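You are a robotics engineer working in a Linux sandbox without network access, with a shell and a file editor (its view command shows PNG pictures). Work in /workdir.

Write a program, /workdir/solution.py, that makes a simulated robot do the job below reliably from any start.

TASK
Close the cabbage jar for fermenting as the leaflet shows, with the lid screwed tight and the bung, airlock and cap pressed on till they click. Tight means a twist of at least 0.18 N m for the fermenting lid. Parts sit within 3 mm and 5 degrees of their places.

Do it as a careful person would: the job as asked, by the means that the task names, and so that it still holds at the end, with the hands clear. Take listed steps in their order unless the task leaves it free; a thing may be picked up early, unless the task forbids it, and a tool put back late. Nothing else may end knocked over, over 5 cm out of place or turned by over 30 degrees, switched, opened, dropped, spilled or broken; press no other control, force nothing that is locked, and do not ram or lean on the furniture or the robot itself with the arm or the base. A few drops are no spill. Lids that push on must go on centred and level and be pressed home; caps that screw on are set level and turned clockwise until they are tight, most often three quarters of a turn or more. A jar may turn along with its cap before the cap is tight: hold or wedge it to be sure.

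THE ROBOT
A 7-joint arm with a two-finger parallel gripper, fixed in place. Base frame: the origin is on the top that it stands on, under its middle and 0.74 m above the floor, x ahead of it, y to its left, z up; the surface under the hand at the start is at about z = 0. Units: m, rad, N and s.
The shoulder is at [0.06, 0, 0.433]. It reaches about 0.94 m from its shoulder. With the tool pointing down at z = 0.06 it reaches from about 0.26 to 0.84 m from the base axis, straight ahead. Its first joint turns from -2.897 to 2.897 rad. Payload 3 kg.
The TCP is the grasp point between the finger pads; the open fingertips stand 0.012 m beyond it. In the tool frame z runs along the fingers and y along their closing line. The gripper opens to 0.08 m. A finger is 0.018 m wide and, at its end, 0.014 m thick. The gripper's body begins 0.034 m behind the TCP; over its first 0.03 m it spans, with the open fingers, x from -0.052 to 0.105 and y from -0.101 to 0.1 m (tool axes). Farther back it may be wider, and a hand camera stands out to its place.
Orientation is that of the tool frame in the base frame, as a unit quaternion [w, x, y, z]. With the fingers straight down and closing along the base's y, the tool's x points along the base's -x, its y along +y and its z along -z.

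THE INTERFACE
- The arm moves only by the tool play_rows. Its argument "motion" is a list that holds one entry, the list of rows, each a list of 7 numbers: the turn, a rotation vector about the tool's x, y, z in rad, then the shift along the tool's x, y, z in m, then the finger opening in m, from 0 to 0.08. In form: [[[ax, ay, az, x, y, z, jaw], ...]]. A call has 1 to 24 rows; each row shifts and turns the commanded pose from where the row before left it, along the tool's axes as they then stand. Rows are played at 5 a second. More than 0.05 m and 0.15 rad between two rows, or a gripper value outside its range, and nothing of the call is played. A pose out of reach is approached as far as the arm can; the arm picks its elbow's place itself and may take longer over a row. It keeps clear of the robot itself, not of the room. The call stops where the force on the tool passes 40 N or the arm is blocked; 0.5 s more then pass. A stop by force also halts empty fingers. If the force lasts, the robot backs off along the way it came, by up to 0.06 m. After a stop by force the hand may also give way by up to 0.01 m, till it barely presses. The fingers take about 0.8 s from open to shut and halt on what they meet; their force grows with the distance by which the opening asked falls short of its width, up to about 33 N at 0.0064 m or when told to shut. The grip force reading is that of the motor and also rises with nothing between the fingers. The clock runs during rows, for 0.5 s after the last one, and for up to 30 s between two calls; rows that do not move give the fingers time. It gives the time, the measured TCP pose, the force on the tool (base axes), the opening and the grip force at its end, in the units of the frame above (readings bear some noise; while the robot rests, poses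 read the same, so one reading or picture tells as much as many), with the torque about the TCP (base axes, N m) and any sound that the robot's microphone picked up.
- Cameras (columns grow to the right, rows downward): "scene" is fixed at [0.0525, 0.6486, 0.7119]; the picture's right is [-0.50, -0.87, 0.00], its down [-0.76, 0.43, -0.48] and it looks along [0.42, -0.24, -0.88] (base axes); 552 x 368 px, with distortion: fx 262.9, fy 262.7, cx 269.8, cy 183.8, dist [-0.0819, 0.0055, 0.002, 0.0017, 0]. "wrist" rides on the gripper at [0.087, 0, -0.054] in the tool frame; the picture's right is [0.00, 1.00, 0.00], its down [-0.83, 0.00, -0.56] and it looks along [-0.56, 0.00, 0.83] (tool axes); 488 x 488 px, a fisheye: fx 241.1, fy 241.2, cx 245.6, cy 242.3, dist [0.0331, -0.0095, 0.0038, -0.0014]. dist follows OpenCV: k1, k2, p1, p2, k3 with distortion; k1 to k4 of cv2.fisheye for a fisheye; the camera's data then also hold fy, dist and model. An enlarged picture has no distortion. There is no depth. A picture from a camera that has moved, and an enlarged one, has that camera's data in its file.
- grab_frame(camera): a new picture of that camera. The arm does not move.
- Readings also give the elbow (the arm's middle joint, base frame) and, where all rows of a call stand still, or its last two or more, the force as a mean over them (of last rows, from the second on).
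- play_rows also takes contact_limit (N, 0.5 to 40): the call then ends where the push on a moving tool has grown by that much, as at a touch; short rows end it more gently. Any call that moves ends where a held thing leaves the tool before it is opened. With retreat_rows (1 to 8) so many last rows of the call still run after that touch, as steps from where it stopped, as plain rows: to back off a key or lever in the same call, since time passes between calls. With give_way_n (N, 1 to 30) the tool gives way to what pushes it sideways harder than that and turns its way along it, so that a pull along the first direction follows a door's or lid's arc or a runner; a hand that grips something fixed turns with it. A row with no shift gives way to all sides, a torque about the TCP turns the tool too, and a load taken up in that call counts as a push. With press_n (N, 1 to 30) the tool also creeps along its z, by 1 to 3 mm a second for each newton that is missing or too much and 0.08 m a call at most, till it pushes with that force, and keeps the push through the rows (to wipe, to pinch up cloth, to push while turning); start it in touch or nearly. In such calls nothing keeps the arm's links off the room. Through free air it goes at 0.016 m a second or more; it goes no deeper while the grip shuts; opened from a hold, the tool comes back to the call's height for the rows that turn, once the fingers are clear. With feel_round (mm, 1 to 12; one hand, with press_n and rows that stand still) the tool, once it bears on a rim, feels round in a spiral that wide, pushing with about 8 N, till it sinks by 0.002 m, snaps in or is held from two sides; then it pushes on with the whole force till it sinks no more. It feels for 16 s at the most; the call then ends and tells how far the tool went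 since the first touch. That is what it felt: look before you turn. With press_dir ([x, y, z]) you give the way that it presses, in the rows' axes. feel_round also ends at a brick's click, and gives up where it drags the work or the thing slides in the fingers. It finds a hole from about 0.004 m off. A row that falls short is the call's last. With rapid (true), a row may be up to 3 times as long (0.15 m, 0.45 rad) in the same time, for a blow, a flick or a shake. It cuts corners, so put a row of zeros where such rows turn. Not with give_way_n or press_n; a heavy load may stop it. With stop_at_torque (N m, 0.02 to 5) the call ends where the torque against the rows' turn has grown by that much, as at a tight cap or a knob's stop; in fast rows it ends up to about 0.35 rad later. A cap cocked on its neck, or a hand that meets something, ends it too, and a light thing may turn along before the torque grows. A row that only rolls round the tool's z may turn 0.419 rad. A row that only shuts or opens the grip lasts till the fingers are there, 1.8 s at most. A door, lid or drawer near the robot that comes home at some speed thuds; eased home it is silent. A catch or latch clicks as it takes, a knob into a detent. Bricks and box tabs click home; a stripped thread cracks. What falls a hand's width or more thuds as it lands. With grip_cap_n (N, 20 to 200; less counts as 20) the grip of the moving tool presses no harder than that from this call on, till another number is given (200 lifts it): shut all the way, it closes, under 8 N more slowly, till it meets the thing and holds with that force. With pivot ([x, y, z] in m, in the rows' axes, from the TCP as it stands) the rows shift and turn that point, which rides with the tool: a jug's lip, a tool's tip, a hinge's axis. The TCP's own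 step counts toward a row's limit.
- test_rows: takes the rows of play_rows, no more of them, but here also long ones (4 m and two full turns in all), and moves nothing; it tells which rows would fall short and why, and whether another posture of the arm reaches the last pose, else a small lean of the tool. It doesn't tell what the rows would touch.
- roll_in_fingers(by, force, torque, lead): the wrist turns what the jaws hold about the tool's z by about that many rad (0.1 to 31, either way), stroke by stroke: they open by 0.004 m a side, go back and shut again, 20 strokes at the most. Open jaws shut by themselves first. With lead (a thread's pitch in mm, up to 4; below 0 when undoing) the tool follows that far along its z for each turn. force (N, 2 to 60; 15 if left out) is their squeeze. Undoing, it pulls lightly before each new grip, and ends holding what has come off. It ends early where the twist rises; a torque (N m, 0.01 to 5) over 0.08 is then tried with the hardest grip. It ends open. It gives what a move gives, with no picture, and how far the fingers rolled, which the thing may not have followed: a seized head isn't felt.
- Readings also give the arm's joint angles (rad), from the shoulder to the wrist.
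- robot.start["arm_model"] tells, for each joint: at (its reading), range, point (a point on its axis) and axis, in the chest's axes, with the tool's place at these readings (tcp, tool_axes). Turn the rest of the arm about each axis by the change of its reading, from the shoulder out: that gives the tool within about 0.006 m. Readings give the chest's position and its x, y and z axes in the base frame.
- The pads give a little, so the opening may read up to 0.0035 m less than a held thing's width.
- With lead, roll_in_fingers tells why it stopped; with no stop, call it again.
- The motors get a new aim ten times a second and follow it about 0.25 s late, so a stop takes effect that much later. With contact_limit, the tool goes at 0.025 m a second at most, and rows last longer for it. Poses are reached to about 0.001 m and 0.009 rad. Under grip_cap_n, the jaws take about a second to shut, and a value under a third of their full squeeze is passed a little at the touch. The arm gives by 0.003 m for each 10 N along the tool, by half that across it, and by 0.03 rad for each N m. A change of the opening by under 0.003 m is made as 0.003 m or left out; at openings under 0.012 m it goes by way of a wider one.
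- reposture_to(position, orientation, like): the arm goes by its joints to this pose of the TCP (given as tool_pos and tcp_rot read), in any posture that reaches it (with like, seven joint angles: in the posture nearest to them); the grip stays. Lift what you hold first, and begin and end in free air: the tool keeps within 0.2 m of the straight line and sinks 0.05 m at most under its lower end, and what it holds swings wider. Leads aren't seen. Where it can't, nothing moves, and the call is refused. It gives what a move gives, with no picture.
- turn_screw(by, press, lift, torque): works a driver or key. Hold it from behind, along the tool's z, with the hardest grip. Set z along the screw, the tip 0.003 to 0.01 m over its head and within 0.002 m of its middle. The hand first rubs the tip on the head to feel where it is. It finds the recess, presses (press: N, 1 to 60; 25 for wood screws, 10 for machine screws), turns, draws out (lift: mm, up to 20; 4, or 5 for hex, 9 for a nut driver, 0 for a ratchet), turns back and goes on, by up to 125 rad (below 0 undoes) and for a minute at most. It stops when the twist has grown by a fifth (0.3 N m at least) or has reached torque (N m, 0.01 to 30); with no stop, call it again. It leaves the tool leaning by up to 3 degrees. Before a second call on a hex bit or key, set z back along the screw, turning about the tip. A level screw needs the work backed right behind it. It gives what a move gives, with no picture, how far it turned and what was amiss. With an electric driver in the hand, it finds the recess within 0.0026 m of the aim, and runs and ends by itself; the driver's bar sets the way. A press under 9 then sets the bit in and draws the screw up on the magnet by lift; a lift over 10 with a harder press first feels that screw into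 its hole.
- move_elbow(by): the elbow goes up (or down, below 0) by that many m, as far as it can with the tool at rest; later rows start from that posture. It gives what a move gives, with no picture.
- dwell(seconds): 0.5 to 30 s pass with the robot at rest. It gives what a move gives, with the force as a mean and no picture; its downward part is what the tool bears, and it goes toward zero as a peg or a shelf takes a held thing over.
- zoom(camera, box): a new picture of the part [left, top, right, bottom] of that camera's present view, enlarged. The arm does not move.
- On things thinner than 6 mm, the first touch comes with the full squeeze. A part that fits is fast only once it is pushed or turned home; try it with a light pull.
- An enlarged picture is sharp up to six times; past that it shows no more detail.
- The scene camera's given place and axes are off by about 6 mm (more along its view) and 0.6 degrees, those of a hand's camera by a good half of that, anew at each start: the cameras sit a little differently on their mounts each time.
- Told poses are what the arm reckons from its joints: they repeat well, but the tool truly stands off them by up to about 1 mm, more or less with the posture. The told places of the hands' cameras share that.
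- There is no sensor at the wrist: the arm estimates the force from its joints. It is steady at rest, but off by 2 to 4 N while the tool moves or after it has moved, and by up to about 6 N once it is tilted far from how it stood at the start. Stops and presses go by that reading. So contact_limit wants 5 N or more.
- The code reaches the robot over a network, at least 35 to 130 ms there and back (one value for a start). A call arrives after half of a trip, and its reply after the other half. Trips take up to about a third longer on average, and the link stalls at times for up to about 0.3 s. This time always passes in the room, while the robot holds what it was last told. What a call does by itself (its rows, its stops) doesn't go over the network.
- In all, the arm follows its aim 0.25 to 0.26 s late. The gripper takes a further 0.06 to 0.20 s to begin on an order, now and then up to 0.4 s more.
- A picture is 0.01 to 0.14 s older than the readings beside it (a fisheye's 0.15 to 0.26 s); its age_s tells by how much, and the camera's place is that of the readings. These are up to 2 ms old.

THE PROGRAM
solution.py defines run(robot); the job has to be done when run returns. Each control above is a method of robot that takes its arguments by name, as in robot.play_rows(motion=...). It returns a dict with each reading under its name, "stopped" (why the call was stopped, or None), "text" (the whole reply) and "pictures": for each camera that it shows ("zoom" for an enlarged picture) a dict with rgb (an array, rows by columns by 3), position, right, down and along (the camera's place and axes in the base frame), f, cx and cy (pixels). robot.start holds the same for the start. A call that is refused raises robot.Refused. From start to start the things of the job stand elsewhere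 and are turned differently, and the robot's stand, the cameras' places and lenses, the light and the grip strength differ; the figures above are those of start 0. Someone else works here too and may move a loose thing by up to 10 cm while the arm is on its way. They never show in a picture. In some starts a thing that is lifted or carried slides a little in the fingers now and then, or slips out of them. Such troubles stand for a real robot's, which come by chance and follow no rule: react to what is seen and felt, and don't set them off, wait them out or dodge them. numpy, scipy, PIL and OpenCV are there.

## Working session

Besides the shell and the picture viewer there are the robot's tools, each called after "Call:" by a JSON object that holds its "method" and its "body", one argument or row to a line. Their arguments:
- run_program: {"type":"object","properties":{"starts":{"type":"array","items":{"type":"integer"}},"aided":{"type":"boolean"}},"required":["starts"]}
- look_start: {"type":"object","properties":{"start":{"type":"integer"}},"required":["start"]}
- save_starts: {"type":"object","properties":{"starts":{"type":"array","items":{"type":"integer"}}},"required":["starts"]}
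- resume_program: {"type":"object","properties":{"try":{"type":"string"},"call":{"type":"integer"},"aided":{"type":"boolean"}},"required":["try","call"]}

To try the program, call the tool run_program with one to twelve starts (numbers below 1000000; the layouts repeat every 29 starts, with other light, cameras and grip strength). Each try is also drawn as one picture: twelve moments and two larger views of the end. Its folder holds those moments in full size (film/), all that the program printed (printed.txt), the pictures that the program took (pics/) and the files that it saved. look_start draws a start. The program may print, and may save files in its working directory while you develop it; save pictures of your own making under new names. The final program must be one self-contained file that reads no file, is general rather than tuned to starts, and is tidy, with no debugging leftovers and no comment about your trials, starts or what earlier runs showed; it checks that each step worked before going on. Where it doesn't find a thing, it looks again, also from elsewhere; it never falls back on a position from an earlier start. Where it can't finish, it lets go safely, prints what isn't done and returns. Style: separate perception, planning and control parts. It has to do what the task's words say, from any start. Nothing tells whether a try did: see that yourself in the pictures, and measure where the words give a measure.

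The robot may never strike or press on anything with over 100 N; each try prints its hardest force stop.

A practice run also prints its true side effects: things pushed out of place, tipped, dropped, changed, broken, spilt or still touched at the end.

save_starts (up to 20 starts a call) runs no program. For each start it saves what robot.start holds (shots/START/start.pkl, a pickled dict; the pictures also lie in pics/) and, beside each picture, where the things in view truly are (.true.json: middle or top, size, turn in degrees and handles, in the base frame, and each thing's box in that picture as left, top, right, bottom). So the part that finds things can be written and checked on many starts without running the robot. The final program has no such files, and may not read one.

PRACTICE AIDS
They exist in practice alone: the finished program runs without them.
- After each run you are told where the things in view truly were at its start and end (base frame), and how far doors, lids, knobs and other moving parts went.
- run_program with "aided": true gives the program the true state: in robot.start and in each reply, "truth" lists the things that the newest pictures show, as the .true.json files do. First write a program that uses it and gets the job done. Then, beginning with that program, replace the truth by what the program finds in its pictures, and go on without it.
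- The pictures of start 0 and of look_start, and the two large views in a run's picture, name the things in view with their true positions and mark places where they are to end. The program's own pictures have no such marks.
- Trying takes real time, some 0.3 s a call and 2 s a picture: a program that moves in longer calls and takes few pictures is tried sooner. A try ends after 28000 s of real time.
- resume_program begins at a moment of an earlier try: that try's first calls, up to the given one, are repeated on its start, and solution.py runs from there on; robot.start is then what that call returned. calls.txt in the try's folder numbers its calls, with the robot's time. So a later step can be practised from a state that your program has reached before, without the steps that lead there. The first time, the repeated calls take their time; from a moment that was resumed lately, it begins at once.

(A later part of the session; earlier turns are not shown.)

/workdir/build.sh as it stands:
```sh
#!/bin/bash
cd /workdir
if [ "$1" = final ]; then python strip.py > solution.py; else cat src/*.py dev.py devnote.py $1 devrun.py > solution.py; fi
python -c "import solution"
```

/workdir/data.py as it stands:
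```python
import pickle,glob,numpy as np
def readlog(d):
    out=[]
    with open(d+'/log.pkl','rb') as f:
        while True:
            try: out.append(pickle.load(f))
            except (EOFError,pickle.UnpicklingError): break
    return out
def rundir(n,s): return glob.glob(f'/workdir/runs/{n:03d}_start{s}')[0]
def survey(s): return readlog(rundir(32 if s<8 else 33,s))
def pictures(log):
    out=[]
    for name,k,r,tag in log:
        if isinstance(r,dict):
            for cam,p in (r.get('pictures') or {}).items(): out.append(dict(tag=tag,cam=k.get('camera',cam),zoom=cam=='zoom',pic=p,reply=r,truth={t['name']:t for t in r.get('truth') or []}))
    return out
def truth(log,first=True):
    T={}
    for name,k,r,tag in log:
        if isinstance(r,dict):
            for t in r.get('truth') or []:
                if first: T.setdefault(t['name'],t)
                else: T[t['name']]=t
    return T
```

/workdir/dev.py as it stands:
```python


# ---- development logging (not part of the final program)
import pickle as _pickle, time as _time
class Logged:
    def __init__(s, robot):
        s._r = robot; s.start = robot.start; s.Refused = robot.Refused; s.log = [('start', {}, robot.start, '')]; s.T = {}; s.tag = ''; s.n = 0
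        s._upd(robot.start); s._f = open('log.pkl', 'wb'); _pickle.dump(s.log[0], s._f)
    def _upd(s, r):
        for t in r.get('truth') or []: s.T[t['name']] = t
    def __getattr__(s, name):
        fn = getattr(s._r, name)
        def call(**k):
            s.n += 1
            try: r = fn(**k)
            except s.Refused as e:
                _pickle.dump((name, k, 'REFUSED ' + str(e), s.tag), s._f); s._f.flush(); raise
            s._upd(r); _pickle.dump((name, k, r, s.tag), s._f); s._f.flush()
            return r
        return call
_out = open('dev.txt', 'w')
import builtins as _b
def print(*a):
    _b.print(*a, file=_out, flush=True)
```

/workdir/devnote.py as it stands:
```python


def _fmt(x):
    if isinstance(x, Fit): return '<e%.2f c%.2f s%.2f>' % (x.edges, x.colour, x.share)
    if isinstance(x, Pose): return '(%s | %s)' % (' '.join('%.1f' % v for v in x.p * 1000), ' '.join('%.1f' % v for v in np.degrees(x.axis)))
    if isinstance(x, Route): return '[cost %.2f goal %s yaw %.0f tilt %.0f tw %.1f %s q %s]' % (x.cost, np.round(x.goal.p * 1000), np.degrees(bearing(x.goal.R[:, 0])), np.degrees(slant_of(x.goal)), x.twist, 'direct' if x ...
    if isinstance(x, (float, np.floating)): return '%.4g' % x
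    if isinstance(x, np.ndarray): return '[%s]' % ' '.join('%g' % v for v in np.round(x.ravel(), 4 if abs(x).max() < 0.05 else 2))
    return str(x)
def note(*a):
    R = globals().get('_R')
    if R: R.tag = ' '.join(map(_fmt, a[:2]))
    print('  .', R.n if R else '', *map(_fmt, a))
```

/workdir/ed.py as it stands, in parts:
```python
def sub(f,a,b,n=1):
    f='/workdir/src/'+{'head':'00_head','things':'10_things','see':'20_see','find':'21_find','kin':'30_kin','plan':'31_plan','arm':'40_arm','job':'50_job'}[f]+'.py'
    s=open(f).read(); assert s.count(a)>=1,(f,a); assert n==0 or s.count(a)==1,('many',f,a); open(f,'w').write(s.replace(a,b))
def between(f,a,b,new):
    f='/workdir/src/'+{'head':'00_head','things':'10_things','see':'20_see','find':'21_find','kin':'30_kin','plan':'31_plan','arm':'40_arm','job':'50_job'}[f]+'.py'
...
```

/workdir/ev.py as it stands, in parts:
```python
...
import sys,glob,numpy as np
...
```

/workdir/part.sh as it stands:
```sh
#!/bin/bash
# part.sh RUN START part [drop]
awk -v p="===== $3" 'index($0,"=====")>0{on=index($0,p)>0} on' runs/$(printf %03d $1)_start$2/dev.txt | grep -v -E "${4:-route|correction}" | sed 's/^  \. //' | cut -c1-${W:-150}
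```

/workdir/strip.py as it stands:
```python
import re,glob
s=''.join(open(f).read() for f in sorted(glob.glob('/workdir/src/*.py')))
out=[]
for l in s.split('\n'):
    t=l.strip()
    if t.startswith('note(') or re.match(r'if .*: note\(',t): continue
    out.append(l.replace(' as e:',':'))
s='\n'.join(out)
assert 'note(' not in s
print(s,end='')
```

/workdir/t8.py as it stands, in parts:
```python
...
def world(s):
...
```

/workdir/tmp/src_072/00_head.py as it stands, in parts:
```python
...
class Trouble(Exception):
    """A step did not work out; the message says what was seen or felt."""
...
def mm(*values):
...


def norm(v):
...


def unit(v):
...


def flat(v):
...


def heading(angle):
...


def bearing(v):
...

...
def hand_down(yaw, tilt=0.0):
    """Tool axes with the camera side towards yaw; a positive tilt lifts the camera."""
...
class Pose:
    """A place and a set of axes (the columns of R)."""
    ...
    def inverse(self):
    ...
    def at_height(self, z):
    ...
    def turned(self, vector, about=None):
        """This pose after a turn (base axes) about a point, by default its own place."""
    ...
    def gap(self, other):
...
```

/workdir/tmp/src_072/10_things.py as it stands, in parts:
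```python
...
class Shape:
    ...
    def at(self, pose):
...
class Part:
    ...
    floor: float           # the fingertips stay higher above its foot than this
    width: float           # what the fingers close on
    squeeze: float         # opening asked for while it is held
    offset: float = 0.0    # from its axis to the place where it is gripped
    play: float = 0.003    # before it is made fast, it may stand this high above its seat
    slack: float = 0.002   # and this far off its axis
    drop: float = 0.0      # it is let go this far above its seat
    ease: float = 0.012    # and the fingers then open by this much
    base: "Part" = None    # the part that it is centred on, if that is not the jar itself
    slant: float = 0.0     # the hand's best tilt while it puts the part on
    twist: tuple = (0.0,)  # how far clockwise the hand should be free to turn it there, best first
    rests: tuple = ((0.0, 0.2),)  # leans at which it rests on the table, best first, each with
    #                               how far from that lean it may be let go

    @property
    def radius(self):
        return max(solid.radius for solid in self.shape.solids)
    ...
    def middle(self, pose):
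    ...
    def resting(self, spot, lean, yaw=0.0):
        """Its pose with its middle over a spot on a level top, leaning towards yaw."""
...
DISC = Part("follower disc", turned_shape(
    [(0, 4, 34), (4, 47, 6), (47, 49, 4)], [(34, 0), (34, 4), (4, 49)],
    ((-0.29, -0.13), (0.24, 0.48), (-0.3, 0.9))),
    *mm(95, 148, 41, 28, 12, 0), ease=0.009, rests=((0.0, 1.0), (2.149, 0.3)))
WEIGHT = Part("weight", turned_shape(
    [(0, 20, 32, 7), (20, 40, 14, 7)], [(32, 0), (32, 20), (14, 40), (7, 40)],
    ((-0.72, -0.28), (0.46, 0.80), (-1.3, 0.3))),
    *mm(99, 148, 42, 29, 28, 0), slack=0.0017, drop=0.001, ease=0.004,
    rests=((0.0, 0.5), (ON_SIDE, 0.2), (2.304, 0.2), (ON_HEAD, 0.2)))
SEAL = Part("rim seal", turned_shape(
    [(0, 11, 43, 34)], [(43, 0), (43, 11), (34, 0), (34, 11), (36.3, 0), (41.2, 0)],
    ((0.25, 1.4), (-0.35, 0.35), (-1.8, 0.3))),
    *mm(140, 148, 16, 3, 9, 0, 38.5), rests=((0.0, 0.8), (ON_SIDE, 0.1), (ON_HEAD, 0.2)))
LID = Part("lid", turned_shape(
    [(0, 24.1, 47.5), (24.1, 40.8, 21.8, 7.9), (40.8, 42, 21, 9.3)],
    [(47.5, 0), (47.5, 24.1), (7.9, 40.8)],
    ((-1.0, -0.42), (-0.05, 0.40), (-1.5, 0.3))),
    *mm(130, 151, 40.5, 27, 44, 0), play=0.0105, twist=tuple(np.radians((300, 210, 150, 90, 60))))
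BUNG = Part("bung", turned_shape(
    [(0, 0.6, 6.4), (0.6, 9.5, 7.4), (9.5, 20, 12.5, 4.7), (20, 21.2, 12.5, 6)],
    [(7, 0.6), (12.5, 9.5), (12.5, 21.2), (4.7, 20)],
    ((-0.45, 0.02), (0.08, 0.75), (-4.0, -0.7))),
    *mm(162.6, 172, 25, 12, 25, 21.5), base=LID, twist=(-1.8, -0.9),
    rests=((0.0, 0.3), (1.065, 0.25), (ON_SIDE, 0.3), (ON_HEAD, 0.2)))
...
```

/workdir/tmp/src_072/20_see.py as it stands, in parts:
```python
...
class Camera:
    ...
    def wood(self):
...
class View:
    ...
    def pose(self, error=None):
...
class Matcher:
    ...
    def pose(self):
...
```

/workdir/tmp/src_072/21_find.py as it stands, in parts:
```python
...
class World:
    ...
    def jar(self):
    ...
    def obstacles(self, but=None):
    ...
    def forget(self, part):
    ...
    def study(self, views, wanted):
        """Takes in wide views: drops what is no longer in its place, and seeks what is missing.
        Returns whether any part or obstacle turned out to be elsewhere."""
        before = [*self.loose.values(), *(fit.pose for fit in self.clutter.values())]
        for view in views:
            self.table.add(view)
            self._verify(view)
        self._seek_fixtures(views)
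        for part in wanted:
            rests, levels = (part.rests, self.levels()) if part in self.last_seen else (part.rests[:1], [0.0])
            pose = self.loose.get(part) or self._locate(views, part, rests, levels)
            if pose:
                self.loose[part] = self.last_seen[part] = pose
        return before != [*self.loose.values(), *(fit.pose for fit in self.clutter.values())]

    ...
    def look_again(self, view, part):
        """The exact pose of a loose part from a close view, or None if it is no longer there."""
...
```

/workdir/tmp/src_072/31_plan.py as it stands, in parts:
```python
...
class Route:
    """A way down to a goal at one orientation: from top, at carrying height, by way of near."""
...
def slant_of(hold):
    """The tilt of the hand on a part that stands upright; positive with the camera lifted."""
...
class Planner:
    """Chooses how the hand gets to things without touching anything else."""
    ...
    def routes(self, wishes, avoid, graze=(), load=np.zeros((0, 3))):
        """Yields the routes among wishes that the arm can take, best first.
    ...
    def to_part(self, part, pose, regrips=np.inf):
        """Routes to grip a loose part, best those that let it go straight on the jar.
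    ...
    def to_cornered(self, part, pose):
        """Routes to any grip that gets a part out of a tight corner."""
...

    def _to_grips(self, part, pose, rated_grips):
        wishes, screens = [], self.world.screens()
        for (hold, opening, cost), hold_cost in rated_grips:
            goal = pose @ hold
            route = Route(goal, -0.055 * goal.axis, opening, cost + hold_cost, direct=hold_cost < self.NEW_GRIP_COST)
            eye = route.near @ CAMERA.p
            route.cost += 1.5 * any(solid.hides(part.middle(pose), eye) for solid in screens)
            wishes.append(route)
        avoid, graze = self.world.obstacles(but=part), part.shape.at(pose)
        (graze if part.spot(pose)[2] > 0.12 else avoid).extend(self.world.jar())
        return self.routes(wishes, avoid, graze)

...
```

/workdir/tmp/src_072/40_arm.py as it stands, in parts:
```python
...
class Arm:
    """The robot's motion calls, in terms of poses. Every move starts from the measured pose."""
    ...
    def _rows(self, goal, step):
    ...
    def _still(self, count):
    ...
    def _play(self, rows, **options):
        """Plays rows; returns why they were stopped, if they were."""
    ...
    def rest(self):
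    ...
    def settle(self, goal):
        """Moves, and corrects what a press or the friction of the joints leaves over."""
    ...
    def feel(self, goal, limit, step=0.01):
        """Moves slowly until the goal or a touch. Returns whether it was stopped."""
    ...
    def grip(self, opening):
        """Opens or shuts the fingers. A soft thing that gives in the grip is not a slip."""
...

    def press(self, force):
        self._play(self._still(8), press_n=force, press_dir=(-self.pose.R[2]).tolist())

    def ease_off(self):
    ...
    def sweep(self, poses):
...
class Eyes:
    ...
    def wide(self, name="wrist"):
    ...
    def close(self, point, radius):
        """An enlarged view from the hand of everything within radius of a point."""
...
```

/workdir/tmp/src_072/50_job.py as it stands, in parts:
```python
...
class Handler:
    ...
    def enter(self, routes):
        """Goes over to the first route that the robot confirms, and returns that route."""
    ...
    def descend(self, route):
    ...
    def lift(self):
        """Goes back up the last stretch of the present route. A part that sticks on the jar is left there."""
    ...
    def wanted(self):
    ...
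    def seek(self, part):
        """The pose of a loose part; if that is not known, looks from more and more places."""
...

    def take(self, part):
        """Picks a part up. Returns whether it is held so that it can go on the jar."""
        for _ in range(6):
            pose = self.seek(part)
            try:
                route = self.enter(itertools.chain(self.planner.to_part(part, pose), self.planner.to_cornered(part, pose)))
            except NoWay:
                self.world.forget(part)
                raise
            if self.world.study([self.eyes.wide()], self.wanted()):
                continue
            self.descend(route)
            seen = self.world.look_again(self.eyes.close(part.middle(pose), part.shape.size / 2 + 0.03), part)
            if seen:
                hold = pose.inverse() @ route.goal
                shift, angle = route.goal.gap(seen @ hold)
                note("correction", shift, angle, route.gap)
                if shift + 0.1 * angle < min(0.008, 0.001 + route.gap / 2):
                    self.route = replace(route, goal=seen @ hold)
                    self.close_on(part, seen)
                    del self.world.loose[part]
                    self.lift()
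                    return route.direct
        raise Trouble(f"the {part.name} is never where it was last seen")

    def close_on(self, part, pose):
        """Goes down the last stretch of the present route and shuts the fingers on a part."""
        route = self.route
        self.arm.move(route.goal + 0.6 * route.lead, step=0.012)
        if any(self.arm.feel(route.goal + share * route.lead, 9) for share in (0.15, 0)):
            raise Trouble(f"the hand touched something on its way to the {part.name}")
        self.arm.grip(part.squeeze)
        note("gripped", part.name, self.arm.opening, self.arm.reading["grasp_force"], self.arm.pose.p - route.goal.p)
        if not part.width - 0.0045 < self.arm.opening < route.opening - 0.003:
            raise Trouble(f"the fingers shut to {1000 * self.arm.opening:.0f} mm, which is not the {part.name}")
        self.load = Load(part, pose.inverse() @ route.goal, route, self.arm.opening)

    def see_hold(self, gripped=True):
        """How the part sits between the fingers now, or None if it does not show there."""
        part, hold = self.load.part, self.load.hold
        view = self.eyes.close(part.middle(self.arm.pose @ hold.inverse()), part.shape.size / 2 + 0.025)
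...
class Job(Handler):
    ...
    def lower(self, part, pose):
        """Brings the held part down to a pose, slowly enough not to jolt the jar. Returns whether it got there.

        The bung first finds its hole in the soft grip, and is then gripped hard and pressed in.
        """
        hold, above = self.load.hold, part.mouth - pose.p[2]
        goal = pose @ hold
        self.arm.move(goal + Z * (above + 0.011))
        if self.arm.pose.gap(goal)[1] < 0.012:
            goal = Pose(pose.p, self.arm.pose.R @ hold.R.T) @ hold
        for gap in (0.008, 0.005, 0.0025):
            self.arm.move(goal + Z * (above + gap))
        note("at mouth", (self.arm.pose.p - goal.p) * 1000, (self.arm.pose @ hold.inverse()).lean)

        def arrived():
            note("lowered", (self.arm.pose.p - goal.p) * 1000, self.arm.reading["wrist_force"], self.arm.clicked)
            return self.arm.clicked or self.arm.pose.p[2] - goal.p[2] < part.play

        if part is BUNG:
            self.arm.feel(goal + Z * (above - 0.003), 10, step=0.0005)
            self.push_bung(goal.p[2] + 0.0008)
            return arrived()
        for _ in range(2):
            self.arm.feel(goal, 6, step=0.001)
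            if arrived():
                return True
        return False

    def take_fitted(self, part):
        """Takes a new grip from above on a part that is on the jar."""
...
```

```bash
cd /workdir && W=170 ./part.sh 72 68 lid | grep twist | tail -4; W=170 ./part.sh 72 67 lid | grep twist | tail -3; python tr2.py 72 69 46-57 disc jar; grep -rn "tight" runs/072_start68/*.txt | head -5
```

```text
301 twist 1.577  0.04592 [-0.02, -0.01, 0.12] [-0.5, -1.2, 5.2] 0.043
309 twist 1.572  -0.9823 [-0.1, -0.01, 0.12] [-4.1, 3.3, 3.3] 0.043
316 twist 0.2073 stopped in row 4: the torque grew by the -1.784 [-0.46, -0.76, -0.25] [1.5, 0.3, 0.4] 0.043
317 twist 0.007188 stopped in row 2: the torque grew by the -1.683 [0.43, 0.78, -0.12] [0.8, 1.7, 0.4] 0.043
170 twist 2.356  2.256 [0.12, -0.07, 0.15] [-0.7, -0.3, 3.6] 0.0444
171 twist 2.085 stopped in row 23: the torque grew by th 0.1558 [0.08, -0.17, 0.04] [1.7, -0.2, 1.1] 0.044
172 twist 0.227 stopped in row 8: the torque grew by the 0.2525 [0.04, 0.05, -0.5] [0.1, 1.7, 0.7] 0.0432
47 play  z204.8 yaw-15 o11.0 disc [512, -106, 185] y151 t1 jar [510, -105, 79] y-180 t0 
48 play  z201.1 yaw-15 o11.0 disc [512, -106, 181] y151 t1 jar [510, -105, 79] y-180 t0 
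49 play  z198.8 yaw-15 o11.0 disc [513, -106, 179] y151 t1 jar [510, -105, 79] y-180 t0 
50 play  z196.2 yaw-15 o11.0 disc [512, -106, 176] y151 t1 jar [510, -105, 79] y-180 t0 
51 play  z172.4 yaw-15 o11.0 disc [513, -106, 153] y151 t1 jar [510, -105, 79] y-180 t0 
52 play  z148.7 yaw-15 o11.0 disc [513, -106, 129] y151 t1 jar [510, -105, 79] y-180 t0 
53 play  z141.0 yaw-15 o11.0 disc [513, -106, 121] y151 t1 jar [510, -105, 79] y-180 t0 
54 play  z141.0 yaw-15 o20.9 disc [513, -106, 120] y151 t0 jar [510, -105, 79] y-180 t0 
55 play  z209.9 yaw-15 o20.9 disc [513, -106, 120] y151 t0 jar [510, -105, 79] y-180 t0 
56 play  z375.1 yaw-15 o20.9 disc [513, -106, 120] y151 t0 jar [510, -105, 79] y-180 t0 
57 repo  z341.9 yaw-135 o20.9 disc [513, -106, 120] y151 t0 jar [510, -105, 79] y-180 t0 
```

```bash
cd /workdir && cat > x12.py <<'E'

def run(robot):
    arm = Arm(robot); arm.jaw = 0.0
    centre = np.array([0.255, 0.16, 0.0])
    def show(tag, s):
        r = arm.reading; T = {x['name'].split()[-1]: x for x in r.get('truth', [])}
        print(tag, 'yaw %.1f' % np.degrees(bearing(arm.pose.R[:, 0])), r['wrist_force'], r['torque'], 'lid', T['lid']['yaw'], T['jar']['yaw'], r.get('heard'), (s or '')[:70])
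    arm.rest(); show('start', '')
    for k in range(6):
        arm.sweep([arm.pose.turned(-Z * 0.015, centre)]); arm.rest(); show(k, '')
    for k in range(14):
        arm.sweep([arm.pose.turned(Z * 0.02, centre)]); arm.rest(); show(-k, '')
E
./build.sh "x12.py"
```

```text
(no output)
```

Call:
{"method": "resume_program", "body": {
  "try": "072_start68",
  "call": 317,
  "aided": true
}}

```text
start 68: the program ran to its end; ended at 562 s after 40 calls; force stops 0; side effects: kr lid is still touched; picture: runs/073_start68/film.png
truly, at the start (base frame, m): follower disc middle [0.085, 0.274, 0.025], turned -23.0 degrees; stoneware weight middle [0.053, 0.55, 0.02], turned -54.0 degrees; rim seal middle [0.228, 0.403, 0.006], turned -101.0 degrees; airlock bell middle [0.351, -0.003, 0.016], turned -9.0 degrees; fermenting lid middle [0.388, 0.474, 0.021], turned -147.0 degrees; rubber bung middle [0.297, -0.067, 0.011], turned 152.0 degrees; airlock middle [0.139, -0.254, 0.017], turned -41.0 degrees; airlock cap middle [0.278, 0.01, 0.008], turned -118.0 degrees; leaflet middle [0.515, 0.165, 0.133], turned -98.0 degrees; cabbage jar middle [0.255, 0.16, 0.079], turned -90.0 degrees; kraut spoon middle [0.63, -0.24, 0.008], turned -78.0 degrees; drying block middle [0.24, -0.17, 0.011], turned -90.0 degrees
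truly, at the end (base frame, m): follower disc middle [0.256, 0.162, 0.119], turned -56.0 degrees; airlock bell middle [0.351, -0.003, 0.016], turned -9.0 degrees; fermenting lid middle [0.255, 0.16, 0.151], turned 29.0 degrees; rubber bung middle [0.297, -0.067, 0.011], turned 152.0 degrees; airlock cap middle [0.278, 0.01, 0.008], turned -118.0 degrees; cabbage jar middle [0.255, 0.16, 0.079], turned -85.0 degrees; leaflet middle [0.515, 0.165, 0.133], turned -98.0 degrees; drying block middle [0.24, -0.17, 0.011], turned -90.0 degrees
-8 yaw -111.7 [-4.1, -1.4, -0.5] [-0.03, -0.35, 0.02] lid 24.0 -89.0 None
-9 yaw -110.5 [-3.1, -1.5, -1.0] [0.12, -0.18, -0.04] lid 25.0 -88.0 None
-10 yaw -109.4 [-3.7, 0.2, 1.5] [0.43, 0.41, 0.09] lid 26.0 -87.0 None
-11 yaw -108.1 [-0.8, 1.4, 3.4] [0.26, 0.59, 0.05] lid 28.0 -86.0 None
-12 yaw -107.3 [1.9, -1.7, 2.6] [0.1, -0.22, -0.07] lid 28.0 -85.0 None
-13 yaw -106.3 [1.8, -1.3, -0.3] [-0.22, -0.94, -0.31] lid 29.0 -85.0 None
```

```bash
cd /workdir && cut -c1-150 runs/073_start68/dev.txt
```

```text
start yaw -117.1 [0.8, 1.7, 0.4] [0.43, 0.78, -0.12] lid 19.0 -95.0 None 
0 yaw -117.1 [0.8, 1.3, 0.0] [0.43, 0.79, 0.23] lid 19.0 -95.0 None 
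1 yaw -117.4 [0.8, 1.0, -0.2] [0.45, 0.76, 0.5] lid 19.0 -95.0 None 
2 yaw -118.0 [1.7, 0.6, -0.9] [-0.57, -0.57, 0.79] lid 18.0 -95.0 None 
3 yaw -118.5 [1.1, 0.7, 0.3] [-0.45, -0.42, 0.81] lid 18.0 -95.0 None 
4 yaw -119.6 [0.8, 1.4, 0.4] [0.2, 0.3, 0.95] lid 18.0 -95.0 None 
5 yaw -120.3 [-0.2, 0.0, 2.0] [0.29, 0.44, 0.84] lid 18.0 -95.0 None 
0 yaw -120.4 [1.7, 0.4, -0.5] [-0.46, -0.43, 0.3] lid 18.0 -95.0 None 
-1 yaw -119.8 [0.6, 1.3, 1.5] [0.31, 0.4, 0.05] lid 18.0 -95.0 None 
-2 yaw -118.9 [2.3, 0.0, -0.7] [-0.38, -0.29, -0.21] lid 18.0 -95.0 None 
-3 yaw -117.2 [1.7, -1.5, 0.1] [-0.14, 0.12, 0.03] lid 19.0 -95.0 None 
-4 yaw -116.1 [-1.8, 0.4, 0.4] [0.37, 0.1, 0.17] lid 20.0 -94.0 None 
-5 yaw -115.1 [-0.5, 2.2, -1.1] [0.06, 0.46, -0.05] lid 21.0 -93.0 None 
-6 yaw -114.1 [-3.7, 1.6, -0.6] [-0.17, -0.26, 0.11] lid 22.0 -92.0 None 
-7 yaw -112.7 [-2.7, 1.6, -0.6] [-0.06, -0.14, -0.01] lid 23.0 -90.0 None 
-8 yaw -111.7 [-4.1, -1.4, -0.5] [-0.03, -0.35, 0.02] lid 24.0 -89.0 None 
-9 yaw -110.5 [-3.1, -1.5, -1.0] [0.12, -0.18, -0.04] lid 25.0 -88.0 None 
-10 yaw -109.4 [-3.7, 0.2, 1.5] [0.43, 0.41, 0.09] lid 26.0 -87.0 None 
-11 yaw -108.1 [-0.8, 1.4, 3.4] [0.26, 0.59, 0.05] lid 28.0 -86.0 None 
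-12 yaw -107.3 [1.9, -1.7, 2.6] [0.1, -0.22, -0.07] lid 28.0 -85.0 None 
-13 yaw -106.3 [1.8, -1.3, -0.3] [-0.22, -0.94, -0.31] lid 29.0 -85.0 None 
  . 40 cpu 0.1057
```

```bash
cd /workdir && python - <<'E'
from ed import *
sub('job','''        if pose:
            self.world.fitted[part] = pose
''','''        if pose:
            self.world.fitted[part] = pose.at_height(max(pose.p[2], part.seat))
''')
sub('job','''        if not part.width - 0.0045 < self.arm.opening < route.opening - 0.003:''','''        give = 0.007 if part is BUNG else 0.0045
        if not part.width - give < self.arm.opening < route.opening - 0.003:''')
sub('job','''            self.arm.feel(goal, 6, step=0.001)
            if arrived():
                return True
''','''            self.arm.feel(goal, 6, step=0.001)
            if arrived():
                if part in (DISC, WEIGHT):
                    self.arm.settle(goal.at_height(self.arm.pose.p[2]))
                return True
''')
E
./build.sh; cat t35.py | head -60; cat t52.py
```

```text
from t8 import *
rng=np.random.default_rng(int(sys.argv[1])); N=int(sys.argv[2]); reach=float(sys.argv[3]); bad=tot=0
for s in map(int,sys.argv[4:]):
    w,k=world(s); P=Planner(k,w)
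    for p in PARTS:
        p0=w.loose[p]
        for n in range(N):
            for _ in range(200):
                c=p.middle(p0)+heading(rng.uniform(-np.pi,np.pi))*rng.uniform(0.04,reach)
                pose=p.resting(flat(c),p.rests[0][0],bearing(p0.axis) if p is AIRLOCK else 0.)
                pts=pose@np.concatenate([x.skin(.005) for x in p.shape.solids])
                if clearance(pts,w.obstacles(but=p)+w.jar())>.015 and w.table.room(c[None])[0]>.02 and clearance(flat(pts)+.09*Z,STAND)>0 and norm(flat(c)-k.foot)<.86: break
            else: continue
            w.loose[p]=pose; tot+=1
            if next(P.to_part(p,pose),None) is None:
                bad+=1; print(s,p.name,np.round(c*1000),'r%.0f'%(1000*norm(flat(c)-k.foot)),'jar %.0f'%(1000*norm(flat(c-w.holder.p))),'leaflet %.0f'%(1000*distance(LEAFLET.at(w.leaflet),c)),'stand %.0f'%(1000*distance(STAND,flat(c)+.09*Z)),flush=True)
        del w.loose[p]; w.fitted[p]=w.seat(p)
print(bad,'of',tot)
from t8 import *
w,k=world(3); w.leaflet=w.block=w.wall=None; w.loose={}
w.table.wood[:]=1
for p in (DISC,WEIGHT,SEAL,LID):
    for r in np.arange(0.82,0.95,0.01):
        P=Planner(k,w); pose=p.resting(k.foot+r*heading(-0.3),0.0); t0=time.time()
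        a=next(P.to_part(p,pose),None); kind='std'
        if not a: a=next(P.to_cornered(p,pose),None); kind='corner'
        if not a: print(p.name,'fails at %.2f'%r); break
        hold=pose.inverse()@a.goal
        print(p.name,'%.2f'%r,kind,'cost %.1f direct %s tilt %.0f yaw %.0f z %.3f'%(a.cost,a.direct,np.degrees(slant_of(a.goal)),np.degrees(wrap(bearing(a.goal.R[:,0])+0.3)),a.goal.p[2]),'%.1fs'%(time.time()-t0))
```

```bash
cd /workdir && timeout 560 python ev.py 50 51 52 53 54 55 56 57 58 59 60 61 62 63 64 65 66 72 2>/dev/null | grep MOVED | python -c "
import sys,re,numpy as np
ev={}
for l in sys.stdin:
    a=[np.array(x.split(),float) for x in re.findall(r'\[([-0-9. ]+)\]',l)[:2]]
    key=(l.split()[0],l.split('MOVED')[1].split('[')[0].strip())
    ev.setdefault(key,[a[0],a[1]])[1]=a[1]
for k,(a,b) in ev.items():
    r=lambda p:np.hypot(p[0]-60,p[1]); print(*k,'r %.0f -> %.0f  d %.0f'%(r(a),r(b),np.linalg.norm(b-a)))
"
```

```text
055_start4 rubber bung r 498 -> 447  d 63
056_start6 airlock r 704 -> 691  d 19
056_start7 rim seal r 803 -> 798  d 87
056_start8 follower disc r 753 -> 829  d 77
056_start9 stoneware weight r 539 -> 558  d 87
056_start9 airlock r 601 -> 779  d 180
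056_start9 airlock bell r 726 -> 716  d 11
057_start8 airlock bell r 522 -> 590  d 70
058_start8 airlock bell r 516 -> 590  d 77
059_start10 follower disc r 388 -> 353  d 64
059_start11 rim seal r 580 -> 489  d 95
059_start12 airlock r 342 -> 268  d 75
059_start9 airlock r 352 -> 510  d 663
063_start2 fermenting lid r 639 -> 720  d 97
063_start2 kraut mixing bowl r 910 -> 951  d 42
064_start30 airlock r 271 -> 279  d 14
064_start32 rim seal r 831 -> 891  d 62
064_start33 follower disc r 470 -> 533  d 64
065_start40 airlock bell r 325 -> 238  d 88
066_start31 airlock r 589 -> 601  d 12
066_start43 follower disc r 571 -> 583  d 56
066_start43 airlock r 726 -> 865  d 321
066_start58 airlock r 504 -> 521  d 56
066_start59 airlock r 291 -> 247  d 64
066_start60 follower disc r 286 -> 320  d 58
066_start60 rim seal r 558 -> 538  d 75
072_start61 stoneware weight r 788 -> 714  d 97
072_start63 airlock cap r 277 -> 259  d 67
072_start64 fermenting lid r 645 -> 611  d 54
```

```bash
cd /workdir && python - <<'E'
from ed import *
sub('things','''    base: "Part" = None ''','''    ledge: float = 0.0     # radius at which the fingertips can bear on it to draw it over the table
    base: "Part" = None ''')
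sub('things','*mm(95, 148, 41, 28, 12, 0), ease=0.009,','*mm(95, 148, 41, 28, 12, 0), ease=0.009, ledge=0.027,')
sub('things','drop=0.001, ease=0.004,','drop=0.001, ease=0.004, ledge=0.027,')
sub('things','*mm(140, 148, 16, 3, 9, 0, 38.5),','*mm(140, 148, 16, 3, 9, 0, 38.5), ledge=0.026,')
sub('things','play=0.0105,','play=0.0105, ledge=0.04,')
sub('plan','''    def _to_grips(self''','''    def to_far_part(self, part, pose):
        """Routes that bring the shut fingertips just over the near side of a part that is too far off to grip."""
        away, base = flat(pose.p - self.kinematics.foot), part.shape.solids[0]
        if part.ledge and pose.lean < 0.1 and norm(away) > 0.8:
            tip = pose.p - unit(away) * part.ledge + Z * (2 * base.half[2] + 0.003)
            goals = [Pose(tip, hand_down(bearing(away), tilt)) @ Pose(mm(9, 0, -12)) for tilt in (0.8, 0.9, 1.0, 1.08)]
            yield from self.routes([Route(goal, -0.055 * goal.axis, 0.0) for goal in goals],
                                   self.world.obstacles(but=part) + self.world.jar(), part.shape.at(pose))

    def _to_grips(self''')
sub('arm','''    def press(self, force):
        self._play(self._still(8), press_n=force, press_dir=(-self.pose.R[2]).tolist())
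''','''    def press(self, force, shift=None):
        """Presses downwards, standing still or sliding by a shift."""
        rows = self._still(8) if shift is None else self._rows(self.pose + shift, 0.004)
        self._play(rows, press_n=force, press_dir=(-self.pose.R[2]).tolist())
''')
between('job','    def take(self','    def close_on','''    def take(self, part):
        """Picks a part up. Returns whether it is held so that it can go on the jar."""
        plans = (self.planner.to_part, self.planner.to_cornered, self.planner.to_far_part)
        for _ in range(7):
            pose = self.seek(part)
            try:
                route = self.enter(route for plan in plans for route in plan(part, pose))
            except NoWay:
                self.world.forget(part)
                raise
            if self.world.study([self.eyes.wide()], self.wanted()):
                continue
            self.descend(route)
            seen = self.world.look_again(self.eyes.close(part.middle(pose), part.shape.size / 2 + 0.03), part)
            if not seen:
                continue
            goal = seen @ pose.inverse() @ route.goal
            shift, angle = route.goal.gap(goal)
            note("correction", shift, angle, route.gap)
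            if shift + 0.1 * angle < min(0.008, 0.001 + route.gap / 2):
                self.route = replace(route, goal=goal)
                if route.opening:
                    self.close_on(part, seen)
                    del self.world.loose[part]
                    self.lift()
                    return route.direct
                self.draw_in(part)
        raise Trouble(f"the {part.name} is never where it was last seen")

    def draw_in(self, part):
        """Goes down the last stretch of the present route, bears on a part, and draws it towards the robot."""
        goal = self.route.goal
        shift = -0.06 * unit(flat(goal.axis))
        self.arm.feel(goal, 9)
        self.arm.press(7)
        note("bears", (self.arm.pose.p - goal.p) * 1000, self.arm.reading["wrist_force"])
        self.arm.press(7, shift)
        note("drawn", (self.arm.pose.p - goal.p) * 1000, self.arm.reading["wrist_force"])
        self.route = replace(self.route, goal=goal + shift)
        self.world.loose[part] += shift

''')
E
cat > t62.py <<'E'
from t8 import *
w,k=world(3); w.leaflet=w.block=w.wall=None; w.loose={}
w.table.wood[:]=1
for p in (DISC,WEIGHT,SEAL,LID):
    out=[]
    for r in np.arange(0.85,0.95,0.01):
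        P=Planner(k,w); pose=p.resting(k.foot+r*heading(-0.3),0.0)
        a=next(P.to_part(p,pose),None) or next(P.to_cornered(p,pose),None); b=next(P.to_far_part(p,pose),None)
        out.append('%.2f:%s%s'%(r,'G' if a else '-','D%.0f'%np.degrees(slant_of(b.goal)) if b else '-'))
        if not a and not b: break
    print(p.name,*out)
E
python t62.py; grep -n "=====" runs/064_start32/dev.txt
```

```text
follower disc 0.85:GD46 0.86:-D46 0.87:-D46 0.88:--
weight 0.85:GD52 0.86:-D52 0.87:-D52 0.88:--
rim seal 0.85:GD46 0.86:GD46 0.87:-D46 0.88:--
lid 0.85:GD46 0.86:-D46 0.87:-D46 0.88:-D46 0.89:-D46 0.90:--
21:  . 25 ===== follower disc
34:  . 61 ===== weight
47:  . 98 ===== rim seal
```

```bash
cd /workdir && ls && wc -l src/*.py && diff -r src tmp/src_072 | head -200
```

```text
__pycache__
body.py
build.sh
collect.py
colstat.py
data.py
dev.py
dev.txt
devnote.py
devrun.py
dv.py
e1.py
e2.py
e3.py
e4.py
e5.py
e6.py
e7.py
e8.py
ed.py
ev.py
kin0.py
lg.py
lib0.py
meas.py
meas2.py
meas3.py
mkmeta.py
n.sh
part.sh
pics
prof.py
res.py
runs
sh.py
shots
show.py
solution.py
src
start0
stops.py
strip.py
t1.py
t10.py
t11.py
t12.py
t13.py
t14.py
t15.py
t16.py
t17.py
t18.py
t19.py
t2.py
t20.py
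t21.py
t22.py
t23.py
t24.py
t25.py
t26.py
t27.py
t28.py
t29.py
t3.py
t30.py
t31.py
t32.py
t33.py
t34.py
t35.py
t36.py
t37.py
t38.py
t4.py
t40.py
t41.py
t42.py
t43.py
t44.py
t45.py
t46.py
t47.py
t48.py
t49.py
t5.py
t50.py
t51.py
t52.py
t53.py
t54.py
t55.py
t56.py
t57.py
t58.py
t59.py
t6.py
t60.py
t61.py
t62.py
t7.py
t8.py
t9.py
tmp
tools.py
top.py
tr.py
tr2.py
tr3.py
tr4.py
x1.py
x10.py
x11.py
x12.py
x2.py
x3.py
x4.py
x5.py
x6.py
x7.py
x8.py
x9.py
xs.py
   117 src/00_head.py
   256 src/10_things.py
   331 src/20_see.py
   371 src/21_find.py
   102 src/30_kin.py
   371 src/31_plan.py
   180 src/40_arm.py
   485 src/50_job.py
  2213 total
diff -r src/10_things.py tmp/src_072/10_things.py
155d154
<     ledge: float = 0.0     # radius at which the fingertips can bear on it to draw it over the table
193c192
<     *mm(95, 148, 41, 28, 12, 0), ease=0.009, ledge=0.027, rests=((0.0, 1.0), (2.149, 0.3)))
---
>     *mm(95, 148, 41, 28, 12, 0), ease=0.009, rests=((0.0, 1.0), (2.149, 0.3)))
197c196
<     *mm(99, 148, 42, 29, 28, 0), slack=0.0017, drop=0.001, ease=0.004, ledge=0.027,
---
>     *mm(99, 148, 42, 29, 28, 0), slack=0.0017, drop=0.001, ease=0.004,
202c201
<     *mm(140, 148, 16, 3, 9, 0, 38.5), ledge=0.026, rests=((0.0, 0.8), (ON_SIDE, 0.1), (ON_HEAD, 0.2)))
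---
>     *mm(140, 148, 16, 3, 9, 0, 38.5), rests=((0.0, 0.8), (ON_SIDE, 0.1), (ON_HEAD, 0.2)))
207c206
<     *mm(130, 151, 40.5, 27, 44, 0), play=0.0105, ledge=0.04, twist=tuple(np.radians((300, 210, 150, 90, 60))))
---
>     *mm(130, 151, 40.5, 27, 44, 0), play=0.0105, twist=tuple(np.radians((300, 210, 150, 90, 60))))
diff -r src/31_plan.py tmp/src_072/31_plan.py
300,308d299
<     def to_far_part(self, part, pose):
<         """Routes that bring the shut fingertips just over the near side of a part that is too far off to grip."""
<         away, base = flat(pose.p - self.kinematics.foot), part.shape.solids[0]
<         if part.ledge and pose.lean < 0.1 and norm(away) > 0.8:
<             tip = pose.p - unit(away) * part.ledge + Z * (2 * base.half[2] + 0.003)
<             goals = [Pose(tip, hand_down(bearing(away), tilt)) @ Pose(mm(9, 0, -12)) for tilt in (0.8, 0.9, 1.0, 1.08)]
<             yield from self.routes([Route(goal, -0.055 * goal.axis, 0.0) for goal in goals],
<                                    self.world.obstacles(but=part) + self.world.jar(), part.shape.at(pose))
< 
diff -r src/40_arm.py tmp/src_072/40_arm.py
128,131c128,129
<     def press(self, force, shift=None):
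<         """Presses downwards, standing still or sliding by a shift."""
<         rows = self._still(8) if shift is None else self._rows(self.pose + shift, 0.004)
<         self._play(rows, press_n=force, press_dir=(-self.pose.R[2]).tolist())
---
>     def press(self, force):
>         self._play(self._still(8), press_n=force, press_dir=(-self.pose.R[2]).tolist())
diff -r src/50_job.py tmp/src_072/50_job.py
104,105c104
<         plans = (self.planner.to_part, self.planner.to_cornered, self.planner.to_far_part)
<         for _ in range(7):
---
>         for _ in range(6):
108c107
<                 route = self.enter(route for plan in plans for route in plan(part, pose))
---
>                 route = self.enter(itertools.chain(self.planner.to_part(part, pose), self.planner.to_cornered(part, pose)))
116,123c115,120
<             if not seen:
<                 continue
<             goal = seen @ pose.inverse() @ route.goal
<             shift, angle = route.goal.gap(goal)
<             note("correction", shift, angle, route.gap)
<             if shift + 0.1 * angle < min(0.008, 0.001 + route.gap / 2):
<                 self.route = replace(route, goal=goal)
<                 if route.opening:
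---
>             if seen:
>                 hold = pose.inverse() @ route.goal
>                 shift, angle = route.goal.gap(seen @ hold)
>                 note("correction", shift, angle, route.gap)
>                 if shift + 0.1 * angle < min(0.008, 0.001 + route.gap / 2):
>                     self.route = replace(route, goal=seen @ hold)
128d124
<                 self.draw_in(part)
131,142d126
<     def draw_in(self, part):
<         """Goes down the last stretch of the present route, bears on a part, and draws it towards the robot."""
<         goal = self.route.goal
<         shift = -0.06 * unit(flat(goal.axis))
<         self.arm.feel(goal, 9)
<         self.arm.press(7)
<         note("bears", (self.arm.pose.p - goal.p) * 1000, self.arm.reading["wrist_force"])
<         self.arm.press(7, shift)
<         note("drawn", (self.arm.pose.p - goal.p) * 1000, self.arm.reading["wrist_force"])
<         self.route = replace(self.route, goal=goal + shift)
<         self.world.loose[part] += shift
< 
151,152c135
<         give = 0.007 if part is BUNG else 0.0045
<         if not part.width - give < self.arm.opening < route.opening - 0.003:
---
>         if not part.width - 0.0045 < self.arm.opening < route.opening - 0.003:
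289,290d271
<                 if part in (DISC, WEIGHT):
<                     self.arm.settle(goal.at_height(self.arm.pose.p[2]))
399c380
<             self.world.fitted[part] = pose.at_height(max(pose.p[2], part.seat))
---
>             self.world.fitted[part] = pose
```

```bash
cd /workdir && cp -r src tmp/src_073_drag && cp tmp/src_072/10_things.py tmp/src_072/31_plan.py tmp/src_072/40_arm.py src/ && cp tmp/src_072/50_job.py src/50_job.py && python - <<'E'
import re
s=open('src/50_job.py').read()
a="""        if not part.width - 0.0045 < self.arm.opening < route.opening - 0.003:"""
assert s.count(a)==1
s=s.replace(a,"""        give = 0.007 if part is BUNG else 0.0045
        if not part.width - give < self.arm.opening < route.opening - 0.003:""")
a="self.world.fitted[part] = pose\n"
print(s.count(a))
open('src/50_job.py','w').write(s)
E
diff src/50_job.py tmp/src_073_drag/50_job.py; sed -n 255,285p src/50_job.py; grep -n "fitted\[part\] = pose" src/50_job.py
```

```text
1
104c104,105
<         for _ in range(6):
---
>         plans = (self.planner.to_part, self.planner.to_cornered, self.planner.to_far_part)
>         for _ in range(7):
107c108
<                 route = self.enter(itertools.chain(self.planner.to_part(part, pose), self.planner.to_cornered(part, pose)))
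---
>                 route = self.enter(route for plan in plans for route in plan(part, pose))
115,120c116,123
<             if seen:
<                 hold = pose.inverse() @ route.goal
<                 shift, angle = route.goal.gap(seen @ hold)
<                 note("correction", shift, angle, route.gap)
<                 if shift + 0.1 * angle < min(0.008, 0.001 + route.gap / 2):
<                     self.route = replace(route, goal=seen @ hold)
---
>             if not seen:
>                 continue
>             goal = seen @ pose.inverse() @ route.goal
>             shift, angle = route.goal.gap(goal)
>             note("correction", shift, angle, route.gap)
>             if shift + 0.1 * angle < min(0.008, 0.001 + route.gap / 2):
>                 self.route = replace(route, goal=goal)
>                 if route.opening:
124a128
>                 self.draw_in(part)
126a131,142
>     def draw_in(self, part):
>         """Goes down the last stretch of the present route, bears on a part, and draws it towards the robot."""
>         goal = self.route.goal
>         shift = -0.06 * unit(flat(goal.axis))
>         self.arm.feel(goal, 9)
>         self.arm.press(7)
>         note("bears", (self.arm.pose.p - goal.p) * 1000, self.arm.reading["wrist_force"])
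>         self.arm.press(7, shift)
>         note("drawn", (self.arm.pose.p - goal.p) * 1000, self.arm.reading["wrist_force"])
>         self.route = replace(self.route, goal=goal + shift)
>         self.world.loose[part] += shift
> 
272a289,290
>                 if part in (DISC, WEIGHT):
>                     self.arm.settle(goal.at_height(self.arm.pose.p[2]))
381c399
<             self.world.fitted[part] = pose
---
>             self.world.fitted[part] = pose.at_height(max(pose.p[2], part.seat))
        self.arm.move(goal + Z * (above + 0.011))
        if self.arm.pose.gap(goal)[1] < 0.012:
            goal = Pose(pose.p, self.arm.pose.R @ hold.R.T) @ hold
        for gap in (0.008, 0.005, 0.0025):
            self.arm.move(goal + Z * (above + gap))
        note("at mouth", (self.arm.pose.p - goal.p) * 1000, (self.arm.pose @ hold.inverse()).lean)

        def arrived():
            note("lowered", (self.arm.pose.p - goal.p) * 1000, self.arm.reading["wrist_force"], self.arm.clicked)
            return self.arm.clicked or self.arm.pose.p[2] - goal.p[2] < part.play

        if part is BUNG:
            self.arm.feel(goal + Z * (above - 0.003), 10, step=0.0005)
            self.push_bung(goal.p[2] + 0.0008)
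            return arrived()
        for _ in range(2):
            self.arm.feel(goal, 6, step=0.001)
            if arrived():
                return True
        return False

    def take_fitted(self, part):
        """Takes a new grip from above on a part that is on the jar."""
        pose = self.world.fitted[part]
        self.descend(self.enter(self.planner.to_fitted(part, pose)))
        self.close_on(part, pose)

    def turned(self):
        """How far the hand has turned clockwise from the goal of its route."""
        middle = self.route.twist / 2
        return middle + wrap(bearing(self.route.goal.R[:, 0]) - bearing(self.arm.pose.R[:, 0]) - middle)
381:            self.world.fitted[part] = pose
```

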